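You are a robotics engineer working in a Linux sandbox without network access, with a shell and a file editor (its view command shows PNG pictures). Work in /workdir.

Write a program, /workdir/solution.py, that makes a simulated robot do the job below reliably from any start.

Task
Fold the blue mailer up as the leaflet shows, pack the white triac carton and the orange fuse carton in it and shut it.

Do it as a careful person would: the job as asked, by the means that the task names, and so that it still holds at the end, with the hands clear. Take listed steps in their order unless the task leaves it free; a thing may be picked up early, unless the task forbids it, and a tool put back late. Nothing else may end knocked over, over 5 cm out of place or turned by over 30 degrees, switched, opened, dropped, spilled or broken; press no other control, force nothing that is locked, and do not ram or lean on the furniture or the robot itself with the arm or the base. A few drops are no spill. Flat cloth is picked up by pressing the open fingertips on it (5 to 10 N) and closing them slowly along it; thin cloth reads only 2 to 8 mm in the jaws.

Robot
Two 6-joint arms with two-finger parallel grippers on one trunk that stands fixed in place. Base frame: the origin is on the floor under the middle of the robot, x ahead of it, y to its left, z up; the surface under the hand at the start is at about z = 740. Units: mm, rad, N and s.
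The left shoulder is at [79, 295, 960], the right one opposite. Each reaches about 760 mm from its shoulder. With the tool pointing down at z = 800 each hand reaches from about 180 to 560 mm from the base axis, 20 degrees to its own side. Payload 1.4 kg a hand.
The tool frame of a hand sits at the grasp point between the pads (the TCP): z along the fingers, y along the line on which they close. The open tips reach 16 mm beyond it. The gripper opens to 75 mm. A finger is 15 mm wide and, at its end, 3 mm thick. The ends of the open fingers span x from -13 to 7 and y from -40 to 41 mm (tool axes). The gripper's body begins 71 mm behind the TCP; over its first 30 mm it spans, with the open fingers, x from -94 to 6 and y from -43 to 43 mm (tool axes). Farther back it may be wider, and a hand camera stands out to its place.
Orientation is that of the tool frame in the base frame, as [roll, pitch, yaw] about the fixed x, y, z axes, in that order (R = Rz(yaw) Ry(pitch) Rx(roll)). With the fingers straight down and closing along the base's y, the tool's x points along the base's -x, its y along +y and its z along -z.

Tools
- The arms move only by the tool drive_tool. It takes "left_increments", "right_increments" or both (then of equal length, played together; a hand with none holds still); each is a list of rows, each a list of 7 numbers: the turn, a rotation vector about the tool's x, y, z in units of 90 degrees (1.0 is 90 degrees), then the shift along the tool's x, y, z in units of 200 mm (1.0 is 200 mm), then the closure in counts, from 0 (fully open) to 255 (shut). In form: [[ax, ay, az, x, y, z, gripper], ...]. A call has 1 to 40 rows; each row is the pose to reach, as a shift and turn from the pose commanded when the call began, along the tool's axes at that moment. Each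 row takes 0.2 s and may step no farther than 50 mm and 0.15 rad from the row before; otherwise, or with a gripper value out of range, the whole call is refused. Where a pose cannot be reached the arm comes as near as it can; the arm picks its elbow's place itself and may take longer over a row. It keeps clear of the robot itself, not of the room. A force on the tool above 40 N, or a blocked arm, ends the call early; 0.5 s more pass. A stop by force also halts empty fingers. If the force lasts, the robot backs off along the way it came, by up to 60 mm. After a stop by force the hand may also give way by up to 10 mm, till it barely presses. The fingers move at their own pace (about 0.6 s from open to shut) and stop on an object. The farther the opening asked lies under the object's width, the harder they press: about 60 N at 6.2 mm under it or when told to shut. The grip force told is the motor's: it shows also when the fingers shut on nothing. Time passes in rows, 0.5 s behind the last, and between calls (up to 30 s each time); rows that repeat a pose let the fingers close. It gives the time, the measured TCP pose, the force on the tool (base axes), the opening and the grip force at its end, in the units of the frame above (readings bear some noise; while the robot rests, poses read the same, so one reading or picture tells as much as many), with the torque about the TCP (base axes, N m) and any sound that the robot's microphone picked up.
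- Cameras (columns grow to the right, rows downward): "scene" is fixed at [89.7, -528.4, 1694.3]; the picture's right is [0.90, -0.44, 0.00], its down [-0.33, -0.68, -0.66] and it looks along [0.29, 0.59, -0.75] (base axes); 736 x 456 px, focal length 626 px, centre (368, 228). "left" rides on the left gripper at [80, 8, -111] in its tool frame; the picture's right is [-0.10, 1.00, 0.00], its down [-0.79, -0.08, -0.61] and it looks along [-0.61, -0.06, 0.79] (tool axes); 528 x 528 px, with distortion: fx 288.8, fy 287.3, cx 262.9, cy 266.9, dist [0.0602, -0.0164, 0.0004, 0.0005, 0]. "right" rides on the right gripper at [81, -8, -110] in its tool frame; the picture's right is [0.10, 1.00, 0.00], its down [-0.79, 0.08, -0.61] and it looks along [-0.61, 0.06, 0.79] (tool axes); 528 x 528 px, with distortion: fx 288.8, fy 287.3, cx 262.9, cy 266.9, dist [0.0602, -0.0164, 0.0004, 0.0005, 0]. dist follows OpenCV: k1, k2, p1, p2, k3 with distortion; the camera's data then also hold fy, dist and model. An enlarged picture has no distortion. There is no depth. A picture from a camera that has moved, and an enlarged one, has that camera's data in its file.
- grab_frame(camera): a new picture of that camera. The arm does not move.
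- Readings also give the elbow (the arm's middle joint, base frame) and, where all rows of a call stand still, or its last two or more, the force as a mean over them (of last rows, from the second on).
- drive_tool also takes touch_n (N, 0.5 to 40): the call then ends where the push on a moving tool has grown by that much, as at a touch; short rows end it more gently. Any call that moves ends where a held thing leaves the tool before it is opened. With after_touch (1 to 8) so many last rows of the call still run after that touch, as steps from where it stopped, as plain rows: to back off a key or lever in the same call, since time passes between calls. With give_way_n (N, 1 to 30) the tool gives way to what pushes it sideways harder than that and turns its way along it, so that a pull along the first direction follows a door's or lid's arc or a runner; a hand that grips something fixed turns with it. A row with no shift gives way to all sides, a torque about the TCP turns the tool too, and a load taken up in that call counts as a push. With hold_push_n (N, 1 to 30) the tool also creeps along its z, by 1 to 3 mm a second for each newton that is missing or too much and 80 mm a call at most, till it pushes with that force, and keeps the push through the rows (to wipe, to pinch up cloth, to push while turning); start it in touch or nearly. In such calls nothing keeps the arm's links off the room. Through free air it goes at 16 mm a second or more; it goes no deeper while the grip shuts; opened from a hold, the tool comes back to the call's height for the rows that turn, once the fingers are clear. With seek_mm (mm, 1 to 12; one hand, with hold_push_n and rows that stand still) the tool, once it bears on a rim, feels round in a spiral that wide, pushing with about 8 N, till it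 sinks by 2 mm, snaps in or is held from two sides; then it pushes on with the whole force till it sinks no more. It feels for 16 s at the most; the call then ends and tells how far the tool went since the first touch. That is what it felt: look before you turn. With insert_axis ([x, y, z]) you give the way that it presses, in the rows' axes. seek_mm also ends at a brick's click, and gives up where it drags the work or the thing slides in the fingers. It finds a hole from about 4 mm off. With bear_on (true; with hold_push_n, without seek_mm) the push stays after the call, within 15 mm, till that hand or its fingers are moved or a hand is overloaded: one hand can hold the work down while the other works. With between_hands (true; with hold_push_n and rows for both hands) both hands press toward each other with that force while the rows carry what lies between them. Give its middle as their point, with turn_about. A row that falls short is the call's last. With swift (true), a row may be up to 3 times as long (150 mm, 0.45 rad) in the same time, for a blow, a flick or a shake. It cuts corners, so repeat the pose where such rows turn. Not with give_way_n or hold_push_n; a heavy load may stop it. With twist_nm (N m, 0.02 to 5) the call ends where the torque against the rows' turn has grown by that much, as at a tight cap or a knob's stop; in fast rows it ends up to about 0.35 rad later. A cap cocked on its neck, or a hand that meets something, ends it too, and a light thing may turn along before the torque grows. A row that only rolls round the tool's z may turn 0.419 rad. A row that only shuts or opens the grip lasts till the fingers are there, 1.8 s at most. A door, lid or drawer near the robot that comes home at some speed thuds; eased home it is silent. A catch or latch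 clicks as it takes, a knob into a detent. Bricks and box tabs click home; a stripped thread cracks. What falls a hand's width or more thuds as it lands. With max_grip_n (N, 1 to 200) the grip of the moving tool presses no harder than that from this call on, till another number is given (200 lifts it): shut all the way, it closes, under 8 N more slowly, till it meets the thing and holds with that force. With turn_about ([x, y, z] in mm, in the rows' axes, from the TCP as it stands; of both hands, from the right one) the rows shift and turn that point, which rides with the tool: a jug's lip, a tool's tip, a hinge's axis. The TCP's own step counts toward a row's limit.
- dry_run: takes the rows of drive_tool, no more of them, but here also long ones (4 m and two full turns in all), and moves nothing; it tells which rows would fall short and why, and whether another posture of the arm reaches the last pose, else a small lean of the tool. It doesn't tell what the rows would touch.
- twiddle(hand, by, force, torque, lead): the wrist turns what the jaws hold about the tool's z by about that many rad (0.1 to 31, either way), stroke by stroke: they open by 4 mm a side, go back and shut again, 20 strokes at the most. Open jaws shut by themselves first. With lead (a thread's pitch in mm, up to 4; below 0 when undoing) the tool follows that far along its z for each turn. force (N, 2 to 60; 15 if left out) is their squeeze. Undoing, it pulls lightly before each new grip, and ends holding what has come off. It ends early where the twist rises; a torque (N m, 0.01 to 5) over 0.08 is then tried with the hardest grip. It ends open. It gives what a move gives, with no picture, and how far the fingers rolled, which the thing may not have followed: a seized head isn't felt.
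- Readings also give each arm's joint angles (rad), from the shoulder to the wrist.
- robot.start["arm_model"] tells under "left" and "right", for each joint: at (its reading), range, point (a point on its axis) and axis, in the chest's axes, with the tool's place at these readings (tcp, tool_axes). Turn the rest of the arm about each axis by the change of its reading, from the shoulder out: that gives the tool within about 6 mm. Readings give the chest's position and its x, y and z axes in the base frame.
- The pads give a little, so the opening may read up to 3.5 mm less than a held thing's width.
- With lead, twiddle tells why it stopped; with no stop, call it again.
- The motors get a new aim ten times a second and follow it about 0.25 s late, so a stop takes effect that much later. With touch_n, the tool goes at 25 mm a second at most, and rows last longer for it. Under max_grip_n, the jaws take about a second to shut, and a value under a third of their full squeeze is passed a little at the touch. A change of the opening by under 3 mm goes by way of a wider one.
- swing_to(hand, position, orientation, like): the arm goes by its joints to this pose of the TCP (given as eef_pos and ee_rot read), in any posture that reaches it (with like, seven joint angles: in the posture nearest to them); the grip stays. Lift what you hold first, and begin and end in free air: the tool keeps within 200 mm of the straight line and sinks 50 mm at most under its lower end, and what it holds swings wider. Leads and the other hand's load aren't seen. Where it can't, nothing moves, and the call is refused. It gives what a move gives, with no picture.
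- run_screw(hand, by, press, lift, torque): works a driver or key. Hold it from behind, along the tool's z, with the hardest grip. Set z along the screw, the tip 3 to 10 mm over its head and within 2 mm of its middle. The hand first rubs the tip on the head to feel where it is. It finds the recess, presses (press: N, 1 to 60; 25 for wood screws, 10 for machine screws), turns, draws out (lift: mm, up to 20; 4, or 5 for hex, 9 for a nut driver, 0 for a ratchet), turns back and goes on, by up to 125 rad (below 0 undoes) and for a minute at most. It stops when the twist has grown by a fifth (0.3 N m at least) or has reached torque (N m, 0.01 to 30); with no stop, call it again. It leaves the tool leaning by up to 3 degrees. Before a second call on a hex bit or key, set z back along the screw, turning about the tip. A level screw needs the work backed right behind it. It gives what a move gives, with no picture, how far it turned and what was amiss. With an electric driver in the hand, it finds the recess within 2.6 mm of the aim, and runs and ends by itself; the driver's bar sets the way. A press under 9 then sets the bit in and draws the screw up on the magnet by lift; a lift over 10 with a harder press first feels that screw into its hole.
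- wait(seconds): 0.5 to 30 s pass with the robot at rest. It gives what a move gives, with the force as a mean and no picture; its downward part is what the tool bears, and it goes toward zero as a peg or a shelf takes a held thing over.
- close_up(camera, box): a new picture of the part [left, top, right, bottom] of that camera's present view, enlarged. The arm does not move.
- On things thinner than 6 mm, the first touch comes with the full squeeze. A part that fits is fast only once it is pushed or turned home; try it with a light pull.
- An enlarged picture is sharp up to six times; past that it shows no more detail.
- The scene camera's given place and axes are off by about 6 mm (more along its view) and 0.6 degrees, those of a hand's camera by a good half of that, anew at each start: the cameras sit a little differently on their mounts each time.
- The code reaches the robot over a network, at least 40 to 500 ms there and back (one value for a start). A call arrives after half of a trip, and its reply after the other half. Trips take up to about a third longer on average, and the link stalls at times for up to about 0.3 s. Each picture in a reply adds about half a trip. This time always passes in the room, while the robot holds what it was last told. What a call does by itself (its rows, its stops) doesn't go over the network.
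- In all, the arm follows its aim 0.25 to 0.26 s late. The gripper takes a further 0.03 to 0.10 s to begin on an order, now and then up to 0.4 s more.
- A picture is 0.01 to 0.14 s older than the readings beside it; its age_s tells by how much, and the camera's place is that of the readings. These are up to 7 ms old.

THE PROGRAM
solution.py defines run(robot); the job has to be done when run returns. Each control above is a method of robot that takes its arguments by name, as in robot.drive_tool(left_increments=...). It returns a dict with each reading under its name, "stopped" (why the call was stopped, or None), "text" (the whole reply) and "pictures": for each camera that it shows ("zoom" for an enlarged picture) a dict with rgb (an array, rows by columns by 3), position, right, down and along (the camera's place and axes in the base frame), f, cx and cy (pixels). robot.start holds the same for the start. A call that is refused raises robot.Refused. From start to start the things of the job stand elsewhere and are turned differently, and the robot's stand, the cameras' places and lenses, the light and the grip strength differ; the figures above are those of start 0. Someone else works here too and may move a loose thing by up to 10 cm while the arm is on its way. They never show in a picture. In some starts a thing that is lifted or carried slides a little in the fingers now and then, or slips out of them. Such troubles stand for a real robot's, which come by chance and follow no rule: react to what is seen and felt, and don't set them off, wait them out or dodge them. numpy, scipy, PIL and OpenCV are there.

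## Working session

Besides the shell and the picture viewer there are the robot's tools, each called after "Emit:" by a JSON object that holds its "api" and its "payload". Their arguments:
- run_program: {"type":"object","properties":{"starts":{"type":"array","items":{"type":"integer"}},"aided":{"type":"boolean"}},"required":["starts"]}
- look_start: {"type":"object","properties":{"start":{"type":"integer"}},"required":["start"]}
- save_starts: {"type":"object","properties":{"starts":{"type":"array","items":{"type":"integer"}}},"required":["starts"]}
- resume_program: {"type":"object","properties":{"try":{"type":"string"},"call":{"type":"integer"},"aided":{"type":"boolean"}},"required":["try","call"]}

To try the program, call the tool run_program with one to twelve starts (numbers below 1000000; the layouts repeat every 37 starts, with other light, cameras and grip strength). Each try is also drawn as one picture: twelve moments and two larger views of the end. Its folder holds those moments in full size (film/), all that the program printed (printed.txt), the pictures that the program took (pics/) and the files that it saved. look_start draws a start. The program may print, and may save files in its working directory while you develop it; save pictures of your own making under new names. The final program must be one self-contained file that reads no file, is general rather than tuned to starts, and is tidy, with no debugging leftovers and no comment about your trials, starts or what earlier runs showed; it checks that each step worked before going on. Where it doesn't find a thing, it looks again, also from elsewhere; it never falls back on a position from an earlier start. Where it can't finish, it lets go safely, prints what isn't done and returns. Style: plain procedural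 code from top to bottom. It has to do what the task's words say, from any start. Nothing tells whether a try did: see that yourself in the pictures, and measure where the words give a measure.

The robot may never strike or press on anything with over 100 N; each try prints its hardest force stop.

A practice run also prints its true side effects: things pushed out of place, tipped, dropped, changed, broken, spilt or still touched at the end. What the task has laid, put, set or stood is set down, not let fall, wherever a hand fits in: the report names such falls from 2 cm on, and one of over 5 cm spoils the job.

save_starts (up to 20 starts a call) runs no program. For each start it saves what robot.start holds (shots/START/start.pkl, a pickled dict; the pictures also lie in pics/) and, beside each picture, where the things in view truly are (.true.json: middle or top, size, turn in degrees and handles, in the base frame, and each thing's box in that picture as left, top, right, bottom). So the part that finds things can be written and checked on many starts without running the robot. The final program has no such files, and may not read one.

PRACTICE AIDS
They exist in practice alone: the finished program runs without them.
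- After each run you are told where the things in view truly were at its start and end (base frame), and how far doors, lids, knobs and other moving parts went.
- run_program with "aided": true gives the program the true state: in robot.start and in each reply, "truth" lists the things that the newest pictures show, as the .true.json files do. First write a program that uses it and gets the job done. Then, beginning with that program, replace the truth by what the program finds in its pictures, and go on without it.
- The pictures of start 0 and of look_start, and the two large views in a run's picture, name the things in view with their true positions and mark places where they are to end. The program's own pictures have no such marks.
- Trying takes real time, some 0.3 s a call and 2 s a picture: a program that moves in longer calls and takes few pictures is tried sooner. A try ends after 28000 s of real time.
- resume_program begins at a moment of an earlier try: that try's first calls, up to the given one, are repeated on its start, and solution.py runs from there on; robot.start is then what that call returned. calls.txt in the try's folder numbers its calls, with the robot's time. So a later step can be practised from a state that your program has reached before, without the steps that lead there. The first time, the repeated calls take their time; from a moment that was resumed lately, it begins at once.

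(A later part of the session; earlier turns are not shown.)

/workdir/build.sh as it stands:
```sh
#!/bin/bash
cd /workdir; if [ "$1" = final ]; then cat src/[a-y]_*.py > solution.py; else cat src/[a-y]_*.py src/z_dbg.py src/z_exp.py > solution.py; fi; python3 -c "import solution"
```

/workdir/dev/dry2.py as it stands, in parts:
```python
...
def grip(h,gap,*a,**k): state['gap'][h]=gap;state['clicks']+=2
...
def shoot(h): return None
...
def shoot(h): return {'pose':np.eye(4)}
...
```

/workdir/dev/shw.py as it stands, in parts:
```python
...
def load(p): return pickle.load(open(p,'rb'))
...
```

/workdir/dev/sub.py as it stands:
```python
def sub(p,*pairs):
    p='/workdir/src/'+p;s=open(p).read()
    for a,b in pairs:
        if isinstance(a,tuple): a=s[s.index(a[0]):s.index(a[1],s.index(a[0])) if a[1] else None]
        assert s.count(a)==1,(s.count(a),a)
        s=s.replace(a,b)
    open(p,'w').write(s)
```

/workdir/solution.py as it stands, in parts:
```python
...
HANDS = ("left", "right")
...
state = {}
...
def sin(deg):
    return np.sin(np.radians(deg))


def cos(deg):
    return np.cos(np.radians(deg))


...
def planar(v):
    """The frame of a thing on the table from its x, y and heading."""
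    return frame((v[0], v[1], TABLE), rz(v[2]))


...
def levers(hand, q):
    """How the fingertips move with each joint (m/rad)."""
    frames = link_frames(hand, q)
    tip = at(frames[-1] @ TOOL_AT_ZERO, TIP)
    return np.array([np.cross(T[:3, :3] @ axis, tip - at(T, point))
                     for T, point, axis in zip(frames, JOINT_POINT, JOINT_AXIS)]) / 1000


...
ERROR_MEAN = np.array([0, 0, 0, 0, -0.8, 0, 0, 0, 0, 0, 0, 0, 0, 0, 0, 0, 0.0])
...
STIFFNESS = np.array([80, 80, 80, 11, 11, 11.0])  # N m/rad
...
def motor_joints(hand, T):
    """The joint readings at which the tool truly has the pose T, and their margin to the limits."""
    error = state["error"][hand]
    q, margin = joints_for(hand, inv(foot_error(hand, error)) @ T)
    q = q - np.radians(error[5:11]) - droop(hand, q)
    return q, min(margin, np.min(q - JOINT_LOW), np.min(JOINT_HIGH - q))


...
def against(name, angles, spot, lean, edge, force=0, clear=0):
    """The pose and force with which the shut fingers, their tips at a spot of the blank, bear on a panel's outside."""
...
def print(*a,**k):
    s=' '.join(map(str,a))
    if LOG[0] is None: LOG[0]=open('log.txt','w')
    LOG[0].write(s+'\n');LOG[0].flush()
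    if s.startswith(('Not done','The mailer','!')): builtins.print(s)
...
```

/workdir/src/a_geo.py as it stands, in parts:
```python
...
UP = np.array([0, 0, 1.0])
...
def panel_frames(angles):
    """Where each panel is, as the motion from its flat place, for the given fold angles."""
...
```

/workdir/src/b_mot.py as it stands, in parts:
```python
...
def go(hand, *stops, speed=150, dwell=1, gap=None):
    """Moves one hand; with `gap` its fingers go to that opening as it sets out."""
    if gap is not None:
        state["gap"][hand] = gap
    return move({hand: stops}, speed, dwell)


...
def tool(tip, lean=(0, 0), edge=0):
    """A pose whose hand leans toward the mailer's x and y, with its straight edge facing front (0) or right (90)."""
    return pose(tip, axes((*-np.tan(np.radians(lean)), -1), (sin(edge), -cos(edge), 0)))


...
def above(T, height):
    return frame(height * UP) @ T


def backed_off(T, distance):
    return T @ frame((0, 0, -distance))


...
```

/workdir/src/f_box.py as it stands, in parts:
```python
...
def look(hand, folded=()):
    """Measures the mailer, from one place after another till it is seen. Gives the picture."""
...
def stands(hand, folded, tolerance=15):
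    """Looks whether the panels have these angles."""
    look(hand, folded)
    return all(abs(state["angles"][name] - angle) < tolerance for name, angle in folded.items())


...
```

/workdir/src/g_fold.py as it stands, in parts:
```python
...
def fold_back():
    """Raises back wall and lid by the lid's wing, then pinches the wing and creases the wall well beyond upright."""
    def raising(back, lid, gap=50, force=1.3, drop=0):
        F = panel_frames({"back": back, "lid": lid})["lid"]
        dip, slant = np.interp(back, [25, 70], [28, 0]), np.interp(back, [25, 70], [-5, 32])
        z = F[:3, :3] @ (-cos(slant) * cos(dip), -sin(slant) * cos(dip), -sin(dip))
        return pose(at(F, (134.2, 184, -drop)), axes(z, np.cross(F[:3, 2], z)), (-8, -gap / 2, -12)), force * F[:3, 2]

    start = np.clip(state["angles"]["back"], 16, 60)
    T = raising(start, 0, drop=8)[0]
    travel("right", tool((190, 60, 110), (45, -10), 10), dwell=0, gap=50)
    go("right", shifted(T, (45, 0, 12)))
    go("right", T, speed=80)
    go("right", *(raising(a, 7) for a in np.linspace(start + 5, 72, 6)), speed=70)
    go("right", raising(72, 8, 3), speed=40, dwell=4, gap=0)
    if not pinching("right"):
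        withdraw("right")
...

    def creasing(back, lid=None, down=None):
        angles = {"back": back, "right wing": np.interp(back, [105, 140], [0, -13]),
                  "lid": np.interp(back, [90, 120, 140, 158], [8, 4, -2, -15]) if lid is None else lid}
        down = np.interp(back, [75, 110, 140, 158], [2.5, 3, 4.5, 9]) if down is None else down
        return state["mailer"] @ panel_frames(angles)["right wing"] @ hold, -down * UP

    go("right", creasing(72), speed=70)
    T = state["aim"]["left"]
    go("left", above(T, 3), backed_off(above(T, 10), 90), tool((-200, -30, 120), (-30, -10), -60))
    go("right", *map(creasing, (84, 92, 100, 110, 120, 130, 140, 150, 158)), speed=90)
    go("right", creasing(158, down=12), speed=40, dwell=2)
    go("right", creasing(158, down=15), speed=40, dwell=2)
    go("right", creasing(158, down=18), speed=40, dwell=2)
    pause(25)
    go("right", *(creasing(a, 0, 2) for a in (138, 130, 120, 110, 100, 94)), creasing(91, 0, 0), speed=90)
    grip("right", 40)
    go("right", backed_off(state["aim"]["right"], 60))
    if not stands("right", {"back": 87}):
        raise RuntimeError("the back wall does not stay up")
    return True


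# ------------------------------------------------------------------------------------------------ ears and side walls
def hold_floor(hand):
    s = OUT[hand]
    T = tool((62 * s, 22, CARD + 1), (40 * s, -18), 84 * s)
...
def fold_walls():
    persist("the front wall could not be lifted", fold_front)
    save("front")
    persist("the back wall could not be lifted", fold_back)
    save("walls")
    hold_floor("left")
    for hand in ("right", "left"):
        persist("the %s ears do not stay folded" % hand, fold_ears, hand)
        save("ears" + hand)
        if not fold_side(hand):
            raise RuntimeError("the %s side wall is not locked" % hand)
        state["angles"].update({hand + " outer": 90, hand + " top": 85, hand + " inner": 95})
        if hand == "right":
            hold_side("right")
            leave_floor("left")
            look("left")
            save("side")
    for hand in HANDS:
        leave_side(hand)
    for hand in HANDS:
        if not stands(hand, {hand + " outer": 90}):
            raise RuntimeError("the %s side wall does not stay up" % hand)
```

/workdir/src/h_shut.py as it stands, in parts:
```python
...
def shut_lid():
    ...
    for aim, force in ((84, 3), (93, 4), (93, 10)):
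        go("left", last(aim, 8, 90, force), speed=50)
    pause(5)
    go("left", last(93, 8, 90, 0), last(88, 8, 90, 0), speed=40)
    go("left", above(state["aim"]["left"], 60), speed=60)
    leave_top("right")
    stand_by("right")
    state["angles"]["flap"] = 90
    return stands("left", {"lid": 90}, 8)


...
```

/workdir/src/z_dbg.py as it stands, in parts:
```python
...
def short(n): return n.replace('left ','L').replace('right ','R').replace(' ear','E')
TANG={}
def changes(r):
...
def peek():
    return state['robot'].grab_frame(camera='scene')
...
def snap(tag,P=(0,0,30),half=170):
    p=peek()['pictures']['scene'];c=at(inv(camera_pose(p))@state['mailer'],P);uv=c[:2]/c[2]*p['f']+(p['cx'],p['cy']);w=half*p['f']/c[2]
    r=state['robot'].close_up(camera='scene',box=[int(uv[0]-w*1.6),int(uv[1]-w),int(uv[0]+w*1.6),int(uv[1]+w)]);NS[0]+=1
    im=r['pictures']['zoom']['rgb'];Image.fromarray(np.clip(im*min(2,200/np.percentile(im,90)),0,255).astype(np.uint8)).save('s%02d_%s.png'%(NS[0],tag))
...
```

```bash
cd /workdir; ls runs | tail -20; grep -n "fold_back" runs/060_start12/log.txt | cut -c1-220; echo; grep -n "fold_back\|NOTE" runs/060_start0/log.txt | cut -c1-220; echo; for r in 061 062 063; do echo == $r; cut -c1-260 runs/${r}_start12/log.txt | tail -22; done
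```

```text
059_start11
059_start14
059_start17
059_start4
059_start5
059_start7
059_start8
060_start0
060_start1
060_start10
060_start11
060_start12
060_start14
060_start2
060_start3
060_start6
060_start9
061_start12
062_start12
063_start12
148:fold_back:1455 #205 r [190  59 110] off [ 0 -1  0] F [0 0 1] g50.0/0 
149:fold_back:1456 #206 r [144 168  65] off [2 0 2] F [-1  1  0] g50.0/0 
150:fold_back:1457 #207 r [ 96 167  53] off [-1 -1  3] F [0 0 0] g50.0/0 
151:fold_back:1458 #208 r [119  62 104] off [ 4  1 -3] F [-1 -1  0] g50.0/0 back=66 Rwing=11
152:fold_back:1459 #209 r [120  78 101] off [ 4 -5 -2] F [-2  0  0] g2.2/53 blue[356, 136, 741, -87, 0] back=71 lid=7 Rwing=1
153:fold_back:1472 #210 r [121  80 100] off [ 5 -3 -3] F [-1  0 -3] g2.2/53 
154:fold_back:1474 #211 l [-200  -31  120] off [ 0 -1  0] F [0 0 1] g0.0/41 back=69 lid=9
155:fold_back:1475 #212 r [116 -25  66] off [2 6 9] F [ -5   3 -15] g2.2/53 blue[353, 142, 741, -85, 0] lid=7 RbackE=-4 Rwing=-9
157:fold_back:1477 #213 r [ 97 -12  73] off [0 0 0] F [ 3 -3  2] g2.2/53 blue[362, 162, 748, -81, 7] LbackE=-7 RbackE=-7 Rwing=-5
158:fold_back:1479 #215 r [111  56 104] off [-4  2 -2] F [0 1 0] g2.2/53 blue[354, 145, 743, -83, 1] lid=1 RbackE=-2 Rwing=2
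159:fold_back:1480 #216 r [115  54  98] off [-1 -1 -8] F [-1  1  1] g40.0/0 blue[354, 145, 741, -84, 0]
160:fold_back:1481 #217 r [170  53 120] off [  3  -1 -18] F [0 1 4] g40.0/0 LbackE=-2

164:fold_back:1455 #214 r [190  58 108] off [ 0 -2 -2] F [0 0 0] g50.0/0 
165:fold_back:1456 #215 r [144 166  62] off [ 1 -1 -1] F [0 0 0] g50.0/0 
166:fold_back:1457 #216 r [ 96 168  48] off [-1  0 -2] F [1 0 0] g50.0/0 
167:fold_back:1458 #217 r [120  61 103] off [ 4  1 -4] F [-1 -1  0] g50.0/1 back=66 Rwing=11
168:fold_back:1459 #218 r [120  81  99] off [ 4 -2 -3] F [-2  0  0] g2.2/60 back=70 lid=8 Rwing=1
169:fold_back:1472 #219 r [120  82  98] off [ 4 -1 -4] F [-2  1 -2] g2.2/60 
170:fold_back:1474 #220 l [-200  -32  120] off [ 0 -2  0] F [0 0 0] g0.0/41 back=68 lid=10
171:fold_back:1475 #221 r [113 -24  65] off [-2  6  8] F [ -3   2 -13] g2.2/60 blue[387, 135, 741, -84, 0] lid=7 RbackE=-4 Rwing=-9
172:fold_back:1477 #222 r [102 -16  56] off [-13  14  28] F [  1   0 -12] g2.2/60 blue[395, 148, 741, -82, 0] RbackE=-16 Rwing=-6
173:fold_back:1479 #224 r [116  54 104] off [ 1  0 -2] F [0 0 0] g2.0/60 blue[392, 131, 743, -86, 1] lid=0 RbackE=-14 Rwing=1
174:fold_back:1480 #225 r [116  55 105] off [ 1  0 -1] F [0 0 1] g40.0/0 blue[393, 131, 741, -86, 0] back=88
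175:fold_back:1481 #226 r [171  55 135] off [ 5  1 -3] F [-2  0 -1] g40.0/0 LbackE=-14
226:   NOTE #273 ['heard: click, click']
272:   NOTE #314 ['stopped in row 2 (left hand): the held thing left the tool; the commanded pose is now the measured one']
278:   NOTE #320 ['heard: click, click']

== 061
fold_back:1455 #205 r [190  59 110] off [ 0 -1  0] F [1 0 1] g50.0/0 blue[357, 136, 741, -86, 0] back=24 front=87 LfrontE=-12 orange[593, -106, 749, 19, 0] white[465, -172, 749, -163, 0]
fold_back:1456 #206 r [144 168  65] off [2 0 3] F [-1  0  0] g50.0/0 
fold_back:1457 #207 r [ 96 166  52] off [-1 -1  2] F [1 0 0] g50.0/0 
fold_back:1458 #208 r [119  62 103] off [ 4  1 -4] F [-1 -1  0] g50.0/1 back=66 Rwing=11
fold_back:1459 #209 r [120  77 100] off [ 4 -6 -2] F [-1 -1  0] g2.2/53 back=72 lid=6 Rwing=1
fold_back:1472 #210 r [121  80  99] off [ 5 -3 -4] F [-1  0 -3] g2.2/53 back=70 lid=9
fold_back:1474 #211 l [-200  -31  119] off [ 0 -1 -1] F [0 0 0] g0.0/40 
fold_back:1475 #212 r [116 -25  66] off [2 6 9] F [ -5   3 -15] g2.2/54 blue[352, 142, 741, -85, 0] lid=7 RbackE=-4 RfrontE=-8 Rwing=-9
   ANG {'front': 86.4, 'LfrontE': -12.1, 'RfrontE': -7.9, 'back': 69.2, 'lid': 6.4, 'RbackE': -5.0, 'Rwing': -9.1}
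       back=140 LbackE=-6 RbackE=-6
   ANG {'front': 86.4, 'LfrontE': -12.1, 'RfrontE': -7.9, 'back': 139.7, 'lid': 6.0, 'RbackE': -6.0, 'Rwing': -9.1}
   NOTE #216 ['stopped in row 12 (right hand): the arm was blocked; the commanded pose is now the measured one']
fold_back:1477 #216 r [ 98 -12  73] off [0 0 0] F [ 3 -3  2] g2.2/53 blue[362, 161, 748, -81, 7] LbackE=-8 RbackE=-8 Rwing=-5
   ANG {'front': 86.2, 'LfrontE': -12.1, 'RfrontE': -7.9, 'back': 139.7, 'lid': 7.2, 'RbackE': -7.4, 'Rwing': -4.9}
   ANG {'front': 86.2, 'LfrontE': -12.1, 'RfrontE': -7.9, 'back': 139.7, 'lid': 7.2, 'RbackE': -7.3, 'Rwing': -5.0}
fold_back:1479 #221 r [111  55 103] off [-4  0 -3] F [0 1 0] g2.2/53 blue[353, 145, 743, -83, 1] back=90 LbackE=-3 lid=1 RbackE=-3 Rwing=2
fold_back:1480 #222 r [116  53  94] off [  1  -2 -12] F [-1  1  2] g40.0/0 blue[353, 145, 741, -84, 0] back=82
fold_back:1481 #223 r [170  53 120] off [  4  -1 -17] F [-1  2  3] g40.0/0 
view_box:1270 #225 r [104 -72 181] off [ 2 -2 -1] F [0 0 0] g75.1/0 
  MEASURE #226 r True moved [-4.4  8.8  1.9] {'back': 78} err [-2.3  2.9 -0.5]
stand_by:1263 #227 r [220 -21 129] off [ 0 -1 -1] F [0 0 1] g75.1/0 
== 062
fold_back:1455 #205 r [190  59 110] off [ 0 -1  0] F [1 0 1] g50.0/0 blue[357, 136, 741, -86, 0] back=24 front=87 LfrontE=-12 orange[593, -106, 749, 19, 0] white[465, -172, 749, -163, 0]
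fold_back:1456 #206 r [144 168  65] off [2 0 2] F [-1  1  0] g50.0/0 
fold_back:1457 #207 r [ 96 167  53] off [-1 -1  2] F [1 0 0] g50.0/0 
fold_back:1458 #208 r [119  62 104] off [ 3  1 -3] F [-1 -2  0] g50.0/1 back=66 Rwing=11
fold_back:1459 #209 r [120  78 101] off [ 4 -5 -2] F [-1  0  0] g2.2/53 back=71 lid=7 Rwing=1
fold_back:1475 #210 r [121  81 100] off [ 5 -2 -3] F [-1  0 -3] g2.2/53 lid=9
fold_back:1477 #211 l [-200   -1  121] off [ 0 -1  1] F [ 0  0 -1] g0.0/40 back=69
fold_back:1478 #212 r [117 -22  71] off [2 4 6] F [ -6   3 -13] g2.2/54 blue[353, 140, 741, -85, 0] LbackE=-3 lid=6 RbackE=-3 RfrontE=-8 Rwing=-10
fold_back:1479 #213 l [-45  36  53] off [0 1 1] F [ 0  0 -1] g0.0/40 back=139 LbackE=-7 lid=4 RbackE=-7
fold_back:1480 #214 l [-63  20  11] off [-18   3 -24] F [-1 -6 -8] g0.0/40 blue[336, 146, 741, -81, 0] back=141 LbackE=-11 lid=1 RbackE=-11
   ANG {'front': 86.5, 'LfrontE': -12.1, 'RfrontE': -7.9, 'back': 141.3, 'lid': 1.2, 'RbackE': -10.7, 'Rwing': -9.2}
       LbackE=-13 RbackE=-13
   ANG {'front': 86.5, 'LfrontE': -12.1, 'RfrontE': -7.8, 'back': 142.5, 'lid': -0.0, 'RbackE': -13.4, 'Rwing': -9.2}
fold_back:1482 #220 l [-202   -1  119] off [-2 -1 -1] F [ 0  0 -1] g0.0/40 
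fold_back:1483 #221 r [116  52 104] off [ 0 -2 -2] F [0 0 0] g2.2/54 blue[352, 141, 743, -85, 1] LbackE=-1 RbackE=-1 Rwing=1
fold_back:1484 #222 r [116  53 105] off [ 0 -2 -1] F [0 0 0] g40.0/0 blue[352, 141, 741, -85, 0]
fold_back:1485 #223 r [166  55 139] off [0 1 1] F [0 0 0] g40.0/0 
view_box:1270 #224 r [102 -70 184] off [ 0 -1  1] F [0 0 0] g75.1/0 
  MEASURE #225 r True moved [-4.9  4.8  0.7] {'back': 85} err [-1.4  3.3 -0.6]
stand_by:1263 #226 r [220 -22 128] off [ 0 -2 -2] F [ 1 -1  3] g75.1/0 
   ANG {'front': 86.4, 'LfrontE': -12.0, 'RfrontE': -7.8, 'back': 142.5, 'lid': 1.4, 'RbackE': -1.1, 'Rwing': 1.2}
== 063
fold_back:1459 #209 r [120  78 101] off [ 4 -5 -2] F [-1  0  0] g2.2/53 back=71 lid=7 Rwing=1
fold_back:1472 #210 r [121  81 100] off [ 5 -2 -3] F [-1  0 -3] g2.2/53 lid=9
fold_back:1474 #211 l [-200  -30  119] off [ 0  0 -1] F [ 0  0 -1] g0.0/40 back=69
fold_back:1475 #212 r [116 -25  66] off [1 5 9] F [ -6   3 -16] g2.2/54 blue[352, 142, 741, -84, 0] lid=7 RbackE=-4 RfrontE=-8 Rwing=-9
   ANG {'back': 69.2, 'lid': 6.8, 'RbackE': -4.7, 'Rwing': -8.7} [352. 142. 741. -84.   0.] q [  42.5   31.7   60.3 -151.4   26.6   75.1] lag [ 0.7  3.3  1.4 12.8 -1.  -1.1] F [-0.9, -2.1, 11.2]
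   NOTE #214 ['stopped in row 3 (right hand): the arm was blocked; the commanded pose is now the measured one']
fold_back:1476 #214 r [110 -21  78] off [0 0 0] F [0 0 0] g2.2/53 blue[355, 147, 747, -83, 6] LbackE=-3 RbackE=-3
   ANG {'back': 69.2, 'lid': 6.5, 'RbackE': -2.8, 'Rwing': -7.9} [354. 146. 747. -83.   5.] q [  42.6   32.    60.4 -155.2   26.8   75.6] lag [0. 0. 0. 0. 0. 0.] F [0.6, 0.2, 0.2]
   NOTE #216 ['stopped in row 8 (right hand): the arm was blocked; the commanded pose is now the measured one']
fold_back:1477 #216 r [111 -22  76] off [0 0 0] F [ 2 -1  2] g2.2/53 blue[353, 147, 746, -83, 5] LbackE=-4 RbackE=-4
   ANG {'back': 69.2, 'lid': 5.8, 'RbackE': -4.4, 'Rwing': -8.5} [352. 147. 745. -83.   4.] q [  42.7   31.1   60.1 -152.6   26.9   75.5] lag [0. 0. 0. 0. 0. 0.] F [1.2, 0.6, 3.0]
   NOTE #218 ['stopped in row 10 (right hand): the arm was blocked; the commanded pose is now the measured one']
fold_back:1478 #218 r [112 -26  71] off [0 0 0] F [ 4 -2  3] g2.2/53 blue[348, 145, 743, -83, 2] LbackE=-10 RbackE=-10
   ANG {'back': 69.2, 'lid': 5.4, 'RbackE': -10.0, 'Rwing': -8.7} [348. 145. 743. -83.   1.] q [  42.8   31.6   60.5 -152.6   27.    75.4] lag [0. 0. 0. 0. 0. 0.] F [0.1, 0.1, 3.9]
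       blue[347, 145, 741, -83, 0]
   ANG {'back': 69.2, 'lid': 6.0, 'RbackE': -9.0, 'Rwing': -9.2} [347. 145. 741. -83.   0.] q [  42.8   31.4   60.3 -151.9   27.    75.3] lag [ 0.   0.1  0.2 -0.8 -0.1  0.1] F [-1.2, -0.8, 0.1]
fold_back:1480 #222 r [109  55 103] off [-7  0 -3] F [0 1 0] g2.2/53 blue[349, 147, 745, -82, 2] LbackE=-3 lid=1 RbackE=-3 Rwing=3 Router=2
fold_back:1481 #223 r [116  53  93] off [  0  -2 -13] F [-1  2  2] g40.0/0 blue[350, 147, 741, -82, 0] Rwing=1
fold_back:1482 #224 r [170  51 117] off [  3  -3 -21] F [0 1 5] g40.0/0 
view_box:1270 #226 r [102 -69 182] off [ 0  0 -1] F [0 0 0] g75.1/0 
  MEASURE #227 r True moved [-7.5 10.8  3.6] {'back': 81} err [-1.3  2.7 -0.7]
stand_by:1263 #228 r [221 -21 127] off [ 1 -1 -3] F [1 0 2] g75.1/0 
```

```bash
cd /workdir; cat dev/dry2.py; cat dev/sub.py; cat > dev/t12.py <<'E'
import sys; sys.path.insert(0,'/workdir')
import solution as S, numpy as np
from solution import *
state.update(error={h:ERROR_MEAN.copy() for h in HANDS})
for pl in [(359,128,-88),(378,124,-88),(401,118,-88),(401,100,-88),(359,150,-88)]:
    state['mailer']=planar(pl)
    for lean in [(-38,4),(-25,10),(-20,15),(-20,22),(-10,22),(-30,22)]:
        T=against("back",{"back":141},(-30,106),lean,-85)[0]
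        q,m=motor_joints('left',T)
        f=state['mailer'][:3,:3]@np.array([0,-sin(24),-cos(24)])*16
        builtins.print(pl,lean,np.degrees(q).round(),round(m,2),np.degrees(levers('left',q)@f/STIFFNESS).round(1))
E
python3 dev/t12.py
```

```text
import os;os.environ['OMP_NUM_THREADS']=os.environ['OPENBLAS_NUM_THREADS']='1'
import sys,pickle,glob
C={};exec(open('/workdir/dev/check.py').read(),C)
exec(''.join(open(f).read() for f in sorted(glob.glob('/workdir/src/[a-y]_*.py'))))
np.set_printoptions(precision=0,suppress=True,linewidth=170)
REC={};FREE=('view_box','travel','rise','look','stand_by','carry_in','set_down','look_inside','carry','put_inside','move_aside','take','draw_back','rest','look_at')
def chain():
    f=sys._getframe(2);out=[]
    while f and f.f_code.co_name not in('dry','<module>'): out.append((f.f_code.co_name,f.f_lineno));f=f.f_back
    return [o for o in out if o[0] not in('go','move')]
def move(paths,speed=150,dwell=1):
    ch=chain();free=ch[0][0] in FREE;tag=' '.join(n for n,l in ch[2::-1])+' '+''.join(h[0] for h in paths)+(':%d'%ch[0][1])+' '+str(sum(v>0 for v in state['angles'].values()))
    rows={}
    for h,stops in paths.items():
        T=state['aim'][h];rows[h]=[]
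        for s in stops:
            G0=s[0] if isinstance(s,tuple) else s;G=within_reach(h,G0);n=rows_needed(T,G,25,0.2)
            lean=np.degrees(np.linalg.norm(rotvec((inv(G)@G0)[:3,:3])))
            if lean>3 and not(ch[0][0]=='travel' and s is not stops[-1]): REC.setdefault(tag,{})['lean']=-lean
            if isinstance(s,tuple) and len(s)>2: state['gap'][h]=s[2]
            rows[h]+=[between(T,G,(i+1)/n) for i in range(n)];T=G
    for k in range(max(map(len,rows.values()))):
        ps=[];R=REC.setdefault(tag,{})
        for h in HANDS:
            if h in rows: state['aim'][h]=rows[h][min(k,len(rows[h])-1)]
            o,p,q=C['clear'](state['mailer'],h,inv(state['mailer'])@state['aim'][h],round(state['gap'][h]),state['angles'] if free else {},());ps.append(p)
            if h in rows:
                for n,v in o.items():
                    if n=='joint': v+=4
                    if free and (n.split('-')[0]!='finger' or ch[0][0] not in('draw_back','set_down')) or n=='joint' or 'guard' in n: R[n]=min(R.get(n,99),v)
        R['arms']=min(R.get('arms',99),C['apart'](*ps)+4)
    return True
def grip(h,gap,*a,**k): state['gap'][h]=gap;state['clicks']+=2
_tp=true_pose
def true_pose(h): return state['aim'][h] if 'aim' in state else _tp(h)
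def read_gap(h): return state['gap'][h]
def pinching(h): return True
state_clicks=0
def holds(n): state['gap']['right']=48;return True
def shoot(h): return None
def pause(s): pass
def save(t): pass
def measure(pic,expected): state['angles']={**dict.fromkeys(CREASES,0),**state['angles'],**expected};return True
def ear_angle(*a): return 85
def lay_out(): return True
def fit_blank(pic,seen): return seen,None
def shoot(h): return {'pose':np.eye(4)}
def look_inside():
    view_box("right", 150, -110, 260);state['n']=state.get('n',0)+1;state['inside']=[0,{'white':(5,4,8)},{'white':(-32,4,0)},{'white':(-32,4,0),'orange':(32,4,0)}][state['n']];look('right')
def clear_cartons(n,g): [look_at('right',*s) for s in SURVEY_SPOTS[:4]]
def find_carton(pic,name,*a): return state['cartons'][name]
def dry(fn,place,limit=7):
    class R: pass
    r=R();r.start=pickle.load(open('/workdir/shots/0/start.pkl','rb'));state.clear();begin(r);state['mailer']=planar(place);REC.clear()
    state['cartons']={'white':planar((517,-114,22)),'orange':planar((359,-254,9))}
    fn()
    for t,R in REC.items():
        bad=sorted((v,k) for k,v in R.items() if v<limit)
        if bad: print(t,'|',' '.join('%s %.0f'%(k,v) for v,k in bad[:3]))
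def whole():
    rest('left');rest('right');fold_box();pack();close_box();let_go()
if __name__=='__main__':
    for p in eval(sys.argv[1]): print(p);dry(whole,p)
def sub(p,*pairs):
    p='/workdir/src/'+p;s=open(p).read()
    for a,b in pairs:
        if isinstance(a,tuple): a=s[s.index(a[0]):s.index(a[1],s.index(a[0])) if a[1] else None]
        assert s.count(a)==1,(s.count(a),a)
        s=s.replace(a,b)
    open(p,'w').write(s)
(359, 128, -88) (-38, 4) [-11.  29.  28. -63. -38. -67.] 0.87 [-0.7  4.2  3.9  8.7  4.4  1. ]
(359, 128, -88) (-25, 10) [-17.  34.  16. -49. -27. -64.] 0.81 [-0.7  4.2  3.6  6.2  1.6  0.7]
(359, 128, -88) (-20, 15) [-18.  40.   7. -39. -24. -64.] 0.65 [-0.7  4.2  3.4  3.9  0.7  0.4]
(359, 128, -88) (-20, 22) [-18.  46.  -3. -29. -25. -65.] 0.46 [-0.7  4.2  3.   1.3  1.2 -0. ]
(359, 128, -88) (-10, 22) [-21.  49.  -8. -24. -18. -63.] 0.39 [-0.7  4.2  2.9  0.2 -1.2  0. ]
(359, 128, -88) (-30, 22) [-13.  44.   2. -32. -33. -68.] 0.53 [-0.7  4.2  3.1  2.   3.7 -0.1]
(378, 124, -88) (-38, 4) [-11.  32.  22. -60. -38. -67.] 0.87 [-0.7  4.4  3.9  8.7  4.4  1. ]
(378, 124, -88) (-25, 10) [-16.  38.  10. -46. -27. -64.] 0.77 [-0.7  4.4  3.7  6.2  1.6  0.7]
(378, 124, -88) (-20, 15) [-18.  43.   1. -36. -24. -64.] 0.59 [-0.7  4.4  3.4  3.9  0.7  0.4]
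(378, 124, -88) (-20, 22) [-17.  50. -10. -25. -25. -66.] 0.4 [-0.7  4.4  3.   1.3  1.2 -0. ]
(378, 124, -88) (-10, 22) [-21.  53. -16. -20. -17. -63.] 0.32 [-0.7  4.4  2.9  0.2 -1.2  0. ]
(378, 124, -88) (-30, 22) [-13.  48.  -5. -29. -33. -68.] 0.47 [-0.7  4.4  3.1  2.   3.7 -0.1]
(401, 118, -88) (-38, 4) [-11.  36.  15. -58. -38. -67.] 0.87 [-0.8  4.7  4.   8.7  4.4  1. ]
(401, 118, -88) (-25, 10) [-16.  42.   2. -43. -27. -65.] 0.71 [-0.8  4.7  3.7  6.2  1.6  0.7]
(401, 118, -88) (-20, 15) [-18.  48.  -8. -32. -24. -64.] 0.52 [-0.8  4.7  3.4  3.9  0.7  0.5]
(401, 118, -88) (-20, 22) [-17.  56. -21. -20. -25. -66.] 0.31 [-0.8  4.7  3.   1.3  1.2 -0. ]
(401, 118, -88) (-10, 22) [-21.  59. -27. -15. -17. -63.] 0.22 [-0.8  4.7  2.9  0.2 -1.2  0. ]
(401, 118, -88) (-30, 22) [-13.  53. -15. -25. -33. -68.] 0.39 [-0.8  4.7  3.2  2.   3.7 -0.1]
(401, 100, -88) (-38, 4) [-14.  36.  15. -60. -38. -64.] 0.87 [-0.9  4.7  4.   9.1  4.   1. ]
(401, 100, -88) (-25, 10) [-19.  43.   1. -43. -27. -62.] 0.72 [-0.9  4.7  3.7  6.4  1.4  0.7]
(401, 100, -88) (-20, 15) [-20.  49. -10. -32. -24. -62.] 0.52 [-0.9  4.7  3.4  4.   0.6  0.5]
(401, 100, -88) (-20, 22) [-19.  57. -23. -20. -26. -63.] 0.31 [-0.9  4.7  3.1  1.4  1.2 -0. ]
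(401, 100, -88) (-10, 22) [-23.  61. -30. -14. -18. -61.] 0.2 [-0.9  4.7  2.9  0.2 -1.1  0. ]
(401, 100, -88) (-30, 22) [-16.  54. -16. -25. -34. -65.] 0.41 [-0.9  4.7  3.2  2.3  3.6 -0.1]
(359, 150, -88) (-38, 4) [ -7.  29.  28. -60. -38. -72.] 0.79 [-0.6  4.1  3.8  8.1  4.9  1. ]
(359, 150, -88) (-25, 10) [-13.  34.  17. -47. -27. -68.] 0.79 [-0.6  4.2  3.6  6.   1.8  0.7]
(359, 150, -88) (-20, 15) [-15.  39.   9. -38. -23. -67.] 0.64 [-0.6  4.2  3.3  3.8  0.8  0.4]
(359, 150, -88) (-20, 22) [-15.  45.  -1. -28. -24. -68.] 0.45 [-0.6  4.1  3.   1.1  1.2 -0. ]
(359, 150, -88) (-10, 22) [-19.  48.  -5. -25. -17. -65.] 0.39 [-0.6  4.1  2.9  0.2 -1.2  0. ]
(359, 150, -88) (-30, 22) [-10.  44.   2. -31. -32. -71.] 0.5 [-0.6  4.1  3.1  1.6  3.8 -0.1]
```

```bash
cd /workdir; python3 - <<'E'
exec(open('dev/sub.py').read())
sub('g_fold.py',
(('    def creasing(back, lid=None','# ------------------------------------------------------------------------------------------------ ears and side'),
'''    def creasing(back, lid=None, down=None):
        angles = {"back": back, "right wing": np.interp(back, [105, 140], [0, -13]),
                  "lid": np.interp(back, [90, 120, 140, 150], [8, 4, -2, -8]) if lid is None else lid}
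        down = np.interp(back, [75, 110, 140, 150], [2.5, 3, 4.5, 7]) if down is None else down
        return state["mailer"] @ panel_frames(angles)["right wing"] @ hold, -down * UP

    def pressing(back, force=0, clear=0):
        return against("back", {"back": back}, (-20, 107), (-20, 22), -85, 0, clear)[0], -force * np.array([0, sin(25), cos(25)])

    go("right", creasing(72), speed=70)
    T, aside = state["aim"]["left"], tool((-200, 0, 120), (-30, 0), -75)
    go("left", above(T, 3), backed_off(above(T, 10), 90), aside)
    go("right", *map(creasing, (84, 92, 100, 110, 120, 130, 140, 150)), speed=90)
    go("left", pressing(138, clear=45), pressing(138, clear=12))
    go("left", pressing(138, 3), pressing(145, 15), speed=40)
    pause(25)
    go("left", pressing(138), pressing(138, clear=45), aside, speed=120)
    go("right", *(creasing(a, 0, 2) for a in (138, 130, 120, 110, 100, 94)), creasing(91, 0, 0), speed=90)
    grip("right", 40)
    go("right", backed_off(state["aim"]["right"], 60))
    look("right", {"back": 87})
    return state["angles"]["back"] > 82


'''),
('start = np.clip(state["angles"]["back"], 16, 60)','start = np.clip(state["angles"]["back"], 16, 72)'),
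('"the back wall could not be lifted"','"the back wall does not stay up"'))
sub('h_shut.py',('''    return stands("left", {"lid": 90}, 8)''','''    look("left", {"lid": 90})
    return state["angles"]["lid"] > 82'''))
E
cat > src/z_exp.py <<'E'
def allang():
    print('   ANG',{short(k):v for k,v in TANG.items() if k in('back','lid','right wing','right back ear','left back ear')},TANG['blue mailer'])
_pause=pause
def pause(s):
    shoot('left');peek();changes(dict(truth=LASTTRUTH[0]));allang();snap('press');_pause(s);shoot('left');peek();allang()
def run(robot):
    load(robot,'060_start12/state_front.pkl');fold_back();peek();allang()
E
./build.sh; python3 dev/dry2.py "[(359,128,-88),(401,118,-88)]"
```

```text
(359, 128, -88)
<genexpr> fold_front scoop r:1373 0 | rails-guard -7 finger-guard 6
fold_box fold_walls fold_side l:1591 9 | arms 7
fold_wing leave_front draw_back l:1344 12 | joint 7
close_box shut_lid pinch_and_turn l:1775 14 | lean -6
whole close_box shut_lid l:1856 14 | lean -8
(401, 118, -88)
persist <genexpr> fold_front r:1426 0 | lean -4
persist <genexpr> fold_front r:1430 0 | lean -4
fold_box fold_walls fold_side l:1591 9 | arms 7
```

Emit:
{"api": "resume_program", "payload": {"try": "060_start12", "call": 204, "aided": true}}

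```text
start 12: the program ran to its end; ended at 471 s after 25 calls; force stops 0; side effects: none; picture: runs/064_start12/film.png
truly, at the start (base frame, mm): blue mailer middle [373.0, 213.0, 741.0], turned -107.0 degrees; white triac carton middle [450.0, -176.0, 749.0], turned -105.0 degrees; blue mailer inside top [377.0, 212.0, 743.0], turned -107.0 degrees; orange fuse carton middle [554.0, -33.0, 749.0], turned -46.0 degrees; scrap tray middle [335.0, -405.0, 751.0], turned -90.0 degrees; cartridge fuse middle [369.0, -580.0, 751.0], turned -90.0 degrees; red thumb nut middle [503.0, -370.0, 790.0], turned -90.0 degrees; blue mailer front wall middle [290.0, 239.0, 741.0], turned to 0.0 degrees (shut 90.0, open 0.0); fuse rest middle [390.0, -580.0, 745.0], turned -90.0 degrees; scorched processor middle [335.0, -225.0, 757.0], turned -90.0 degrees; cartridge fuse middle [413.0, -580.0, 751.0], turned -90.0 degrees; chip stand middle [335.0, -225.0, 747.0], turned -90.0 degrees; finned cooler middle [503.0, -320.0, 780.0], turned -90.0 degrees; blue mailer right front ear middle [257.0, 130.0, 741.0], turned to -0.0 degrees (shut 90.0, open 0.0); blue mailer left front ear middle [326.0, 349.0, 741.0], turned to -0.0 degrees (shut 90.0, open 0.0); blue mailer right outer wall middle [336.0, 95.0, 741.0], turned to -0.0 degrees (shut 90.0, open 0.0)
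truly, at the end (base frame, mm): blue mailer middle [353.0, 140.0, 741.0], turned -85.0 degrees; white triac carton middle [465.0, -172.0, 749.0], turned -163.0 degrees; blue mailer inside top [357.0, 141.0, 743.0], turned -85.0 degrees; orange fuse carton middle [593.0, -106.0, 749.0], turned 19.0 degrees; blue mailer left lid wing middle [401.0, 250.0, 858.0], turned to 0.2 degrees (shut 90.0, open 0.0); blue mailer left inner wall middle [336.0, 331.0, 742.0], turned to -0.0 degrees (shut 90.0, open 0.0); blue mailer left wall top middle [339.0, 298.0, 742.0], turned to 0.0 degrees (shut 90.0, open 0.0); blue mailer right inner wall middle [371.0, -50.0, 743.0], turned to -0.0 degrees (shut 90.0, open 0.0); blue mailer right lid wing middle [419.0, 42.0, 858.0], turned to 1.5 degrees (shut 90.0, open 0.0); blue mailer left back ear middle [407.0, 260.0, 771.0], turned to -17.7 degrees (shut 90.0, open 0.0); blue mailer left outer wall middle [342.0, 264.0, 742.0], turned to 0.0 degrees (shut 90.0, open 0.0); blue mailer right wall top middle [368.0, -17.0, 742.0], turned to 0.0 degrees (shut 90.0, open 0.0); blue mailer left front ear middle [280.0, 248.0, 770.0], turned to -12.0 degrees (shut 90.0, open 0.0); blue mailer right front ear middle [302.0, 21.0, 770.0], turned to -7.8 degrees (shut 90.0, open 0.0); blue mailer right outer wall middle [365.0, 17.0, 742.0], turned to 0.7 degrees (shut 90.0, open 0.0); blue mailer right back ear middle [428.0, 33.0, 771.0], turned to -17.7 degrees (shut 90.0, open 0.0)
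truly, parts that move: blue mailer front wall turns from 90 (shut) to 0 (open) degrees: 0 at the start, 0 to 86.9 on the way, 86.4 at the end; blue mailer right front ear turns from 90 (shut) to 0 (open) degrees: -0 at the start, -7.9 to -0 on the way, -7.8 at the end; blue mailer left front ear turns from 90 (shut) to 0 (open) degrees: -0 at the start, -12.1 to -0 on the way, -12 at the end; blue mailer right outer wall turns from 90 (shut) to 0 (open) degrees: -0 at the start, -0 to 0.9 on the way, 0.7 at the end; blue mailer left outer wall turns from 90 (shut) to 0 (open) degrees: 0.6 at the start, -0 to 0.6 on the way, 0 at the end; blue mailer left back ear turns from 90 (shut) to 0 (open) degrees: 1.3 at the start, -35.5 to 1.3 on the way, -17.7 at the end; blue mailer left wall top turns from 90 (shut) to 0 (open) degrees: -0 at the start, -0 to -0 on the way, 0 at the end; blue mailer back wall turns from 90 (shut) to 0 (open) degrees: 23.6 at the start, 23.6 to 149.9 on the way, 149.9 at the end
```

```bash
cd /workdir; cut -c1-260 runs/064_start12/log.txt | tail -22; ls runs/064_start12
```

```text
fold_back:1455 #205 r [190  59 110] off [ 0 -1  0] F [1 0 1] g50.0/0 blue[357, 136, 741, -86, 0] back=24 front=87 LfrontE=-12 orange[593, -106, 749, 19, 0] white[465, -172, 749, -163, 0]
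fold_back:1456 #206 r [144 168  65] off [2 0 2] F [-1  1  0] g50.0/0 
fold_back:1457 #207 r [ 96 167  53] off [-1 -1  2] F [1 0 0] g50.0/0 
fold_back:1458 #208 r [119  61 104] off [ 3  1 -3] F [-1 -1  0] g50.3/1 back=66 Rwing=11
fold_back:1459 #209 r [120  78 101] off [ 4 -5 -2] F [-1  0  0] g2.2/53 back=72 lid=6 Rwing=1
fold_back:1475 #210 r [121  81 100] off [ 5 -2 -3] F [-2  0 -3] g2.2/53 back=70 lid=9
fold_back:1477 #211 l [-200   -1  120] off [ 0 -1  0] F [0 0 0] g0.0/40 
fold_back:1478 #212 r [118 -22  70] off [3 5 6] F [ -6   4 -13] g2.2/53 blue[353, 140, 741, -85, 0] LbackE=-3 lid=6 RbackE=-3 RfrontE=-8 Rwing=-10
fold_back:1479 #213 l [-21  28  46] off [-1 -2 -1] F [0 0 1] g0.0/41 back=140 LbackE=-7 lid=4 RbackE=-7
fold_back:1480 #214 l [-22  12  31] off [-2 -5 -3] F [  0  -6 -11] g0.0/41 back=144 LbackE=-15 lid=-1 RbackE=-15
   ANG {'back': 144.6, 'lid': -1.4, 'RbackE': -16.0, 'Rwing': -10.5, 'LbackE': -16.0} [353. 140. 741. -84.   0.]
       LbackE=-16 RbackE=-16
       back=150 LbackE=-36 lid=-7 RbackE=-36
   ANG {'back': 149.9, 'lid': -7.3, 'RbackE': -35.5, 'Rwing': -11.1, 'LbackE': -35.5} [352. 140. 741. -84.   0.]
fold_back:1482 #222 l [-201   -1  119] off [-1 -1 -1] F [0 0 1] g0.0/41 LbackE=-31 lid=-5 RbackE=-31
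fold_back:1483 #223 r [116  52 105] off [ 1 -3 -2] F [0 0 0] g2.2/53 blue[353, 140, 743, -85, 1] LbackE=-18 lid=0 RbackE=-18 Rwing=2
fold_back:1484 #224 r [116  53 105] off [ 0 -1 -1] F [0 0 0] g40.0/0 blue[353, 140, 741, -85, 0]
fold_back:1485 #225 r [167  53 137] off [ 1 -1 -1] F [0 0 0] g40.0/0 
view_box:1270 #226 r [103 -71 183] off [ 1 -1  0] F [0 0 0] g75.1/0 
  MEASURE #227 r True moved [-3.6  4.7  1.1] {'back': 87} err [-2.2  3.6 -0.2]
stand_by:1263 #228 r [219 -23 128] off [-1 -3 -2] F [ 1 -1  3] g75.1/0 
   ANG {'back': 149.9, 'lid': 0.3, 'RbackE': -17.7, 'Rwing': 1.5, 'LbackE': -17.7} [353. 140. 741. -85.   0.]
calls.txt
film
film.png
log.txt
pics
printed.txt
s01_press.png
shot215.pkl
shot220.pkl
shot227.pkl
solution.py
```

```bash
cd /workdir; grep -v "^calibrate\|^random\|^rest\|^look_at" runs/060_start14/log.txt | cut -c1-220 | tail -50; cat dev/off.py
```

```text
hover:950 #38 r [298 -46  68] off [ 0 -2 -1] F [0 0 0] g75.0/0 
take:975 #40 r [285 -47  14] off [ 1 -2  0] F [0 0 0] g75.0/0 
take:977 #41 r [285 -47   7] off [ 1 -1  1] F [ 0  0 -1] g75.0/0 
take:978 #42 r [286 -46   5] off [ 1 -1 -1] F [0 0 1] g47.6/22 
pick_up:988 #43 r [287 -46  45] off [ 3 -1 -1] F [0 0 0] g47.6/21 white[312, -63, 789, -84, 0]
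carry:969 #44 r [468  -2  46] off [ 0 -4  0] F [0 0 1] g47.6/22 white[371, -250, 790, -171, 0]
set_down:998 #45 r [470  -5   4] off [ 2 -7 -2] F [ 0  1 -2] g47.6/22 white[369, -252, 749, -171, 0]
set_down:999 #46 r [470  -7   2] off [ 2 -9 -4] F [0 0 1] g56.6/0 
set_down:1001 #47 r [470   1  36] off [ 1 -1  0] F [0 0 0] g56.6/0 
hover:950 #57 r [257 184  70] off [-1 -3  1] F [ 0  1 -1] g74.6/0 
take:975 #59 r [270 201  18] off [1 0 3] F [ 0 -1  1] g74.6/0 orange[500, 23, 749, 110, 0]
take:977 #60 r [270 201   8] off [1 0 1] F [0 0 0] g74.6/0 
take:978 #61 r [271 199   2] off [ 1 -2 -6] F [ 0 -1  2] g0.0/8 
pick_up:988 #62 r [271 200  44] off [ 1 -1 -3] F [0 0 0] g0.0/7 
pick_up:991 #63 r [270 201  45] off [ 1  0 -2] F [0 0 0] g75.0/0 
hover:950 #73 r [227 152  67] off [0 0 1] F [0 0 0] g75.0/0 
hover:949 #75 r [227 152  82] off [0 0 2] F [ 0  0 -1] g75.0/0 
hover:950 #76 r [201 143  67] off [ 1 -1 -4] F [0 0 1] g75.0/0 
take:975 #78 r [188 140  14] off [-2 -1  0] F [0 0 0] g75.0/0 
take:977 #79 r [188 140   5] off [-2 -1 -1] F [0 0 0] g75.0/0 
take:978 #80 r [189 139   3] off [-1 -2 -3] F [0 0 1] g43.6/21 
pick_up:988 #81 r [189 139  40] off [-1 -2 -6] F [0 0 0] g43.6/21 orange[498, 21, 785, 111, 0]
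set_down:998 #82 r [192 135   3] off [ 2 -6 -3] F [ 0  1 -3] g43.6/21 orange[495, 19, 749, 111, 1]
set_down:999 #83 r [191 136   1] off [ 1 -5 -5] F [ 0  0 -2] g52.6/0 
set_down:1001 #84 r [188 139  39] off [-1 -2  3] F [0 0 0] g52.6/0 
Not done: fold the mailer, pack the cartons, shut the lid (there is no free spot for the orange carton).
let_go:1889 #85 l [-207 -101  164] off [ 1 -4  0] F [0 0 2] g75.0/0 
let_go:1890 #86 l [-207 -101  164] off [ 1 -4  0] F [0 0 2] g75.0/0 
let_go:1889 #87 r [188 139  40] off [-1 -2  4] F [ 0  0 -1] g52.6/0 
let_go:1890 #88 r [189 139  38] off [-1 -2  2] F [0 0 0] g72.5/0 
let_go:1891 #89 r [189 141 128] off [-1  0 -2] F [-1  1 -1] g72.5/0 
import os;os.environ['OMP_NUM_THREADS']=os.environ['OPENBLAS_NUM_THREADS']='1'
import sys,pickle,glob
exec(''.join(open(f).read() for f in sorted(glob.glob('/workdir/src/[a-y]_*.py'))))
from PIL import Image
np.set_printoptions(precision=2,suppress=True,linewidth=170)
def ld(p):
    d=pickle.load(open('/workdir/runs/'+p,'rb'))
    d['image']=cv2.GaussianBlur(d['rgb'].astype(np.float32),(0,0),0.6)
    d['image'][np.unpackbits(d['hidden']).reshape(528,528)>0]=np.nan
    state.update(mailer=d['mailer'],angles=d['angles'],table=d['table'])
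    return d
def mont(ims,cols,out='/tmp/a.png',k=1):
    ims=[np.nan_to_num(np.float32(i)) for i in ims];ims=[np.clip(i*min(2.5,220/(1+np.percentile(i,98))),0,255).astype(np.uint8) for i in ims]
    while len(ims)%cols: ims.append(ims[0]*0)
    im=np.vstack([np.hstack(ims[i:i+cols]) for i in range(0,len(ims),cols)])
    Image.fromarray(cv2.resize(im,None,fx=k,fy=k,interpolation=cv2.INTER_NEAREST if k>1 else cv2.INTER_AREA)).save(out)
```

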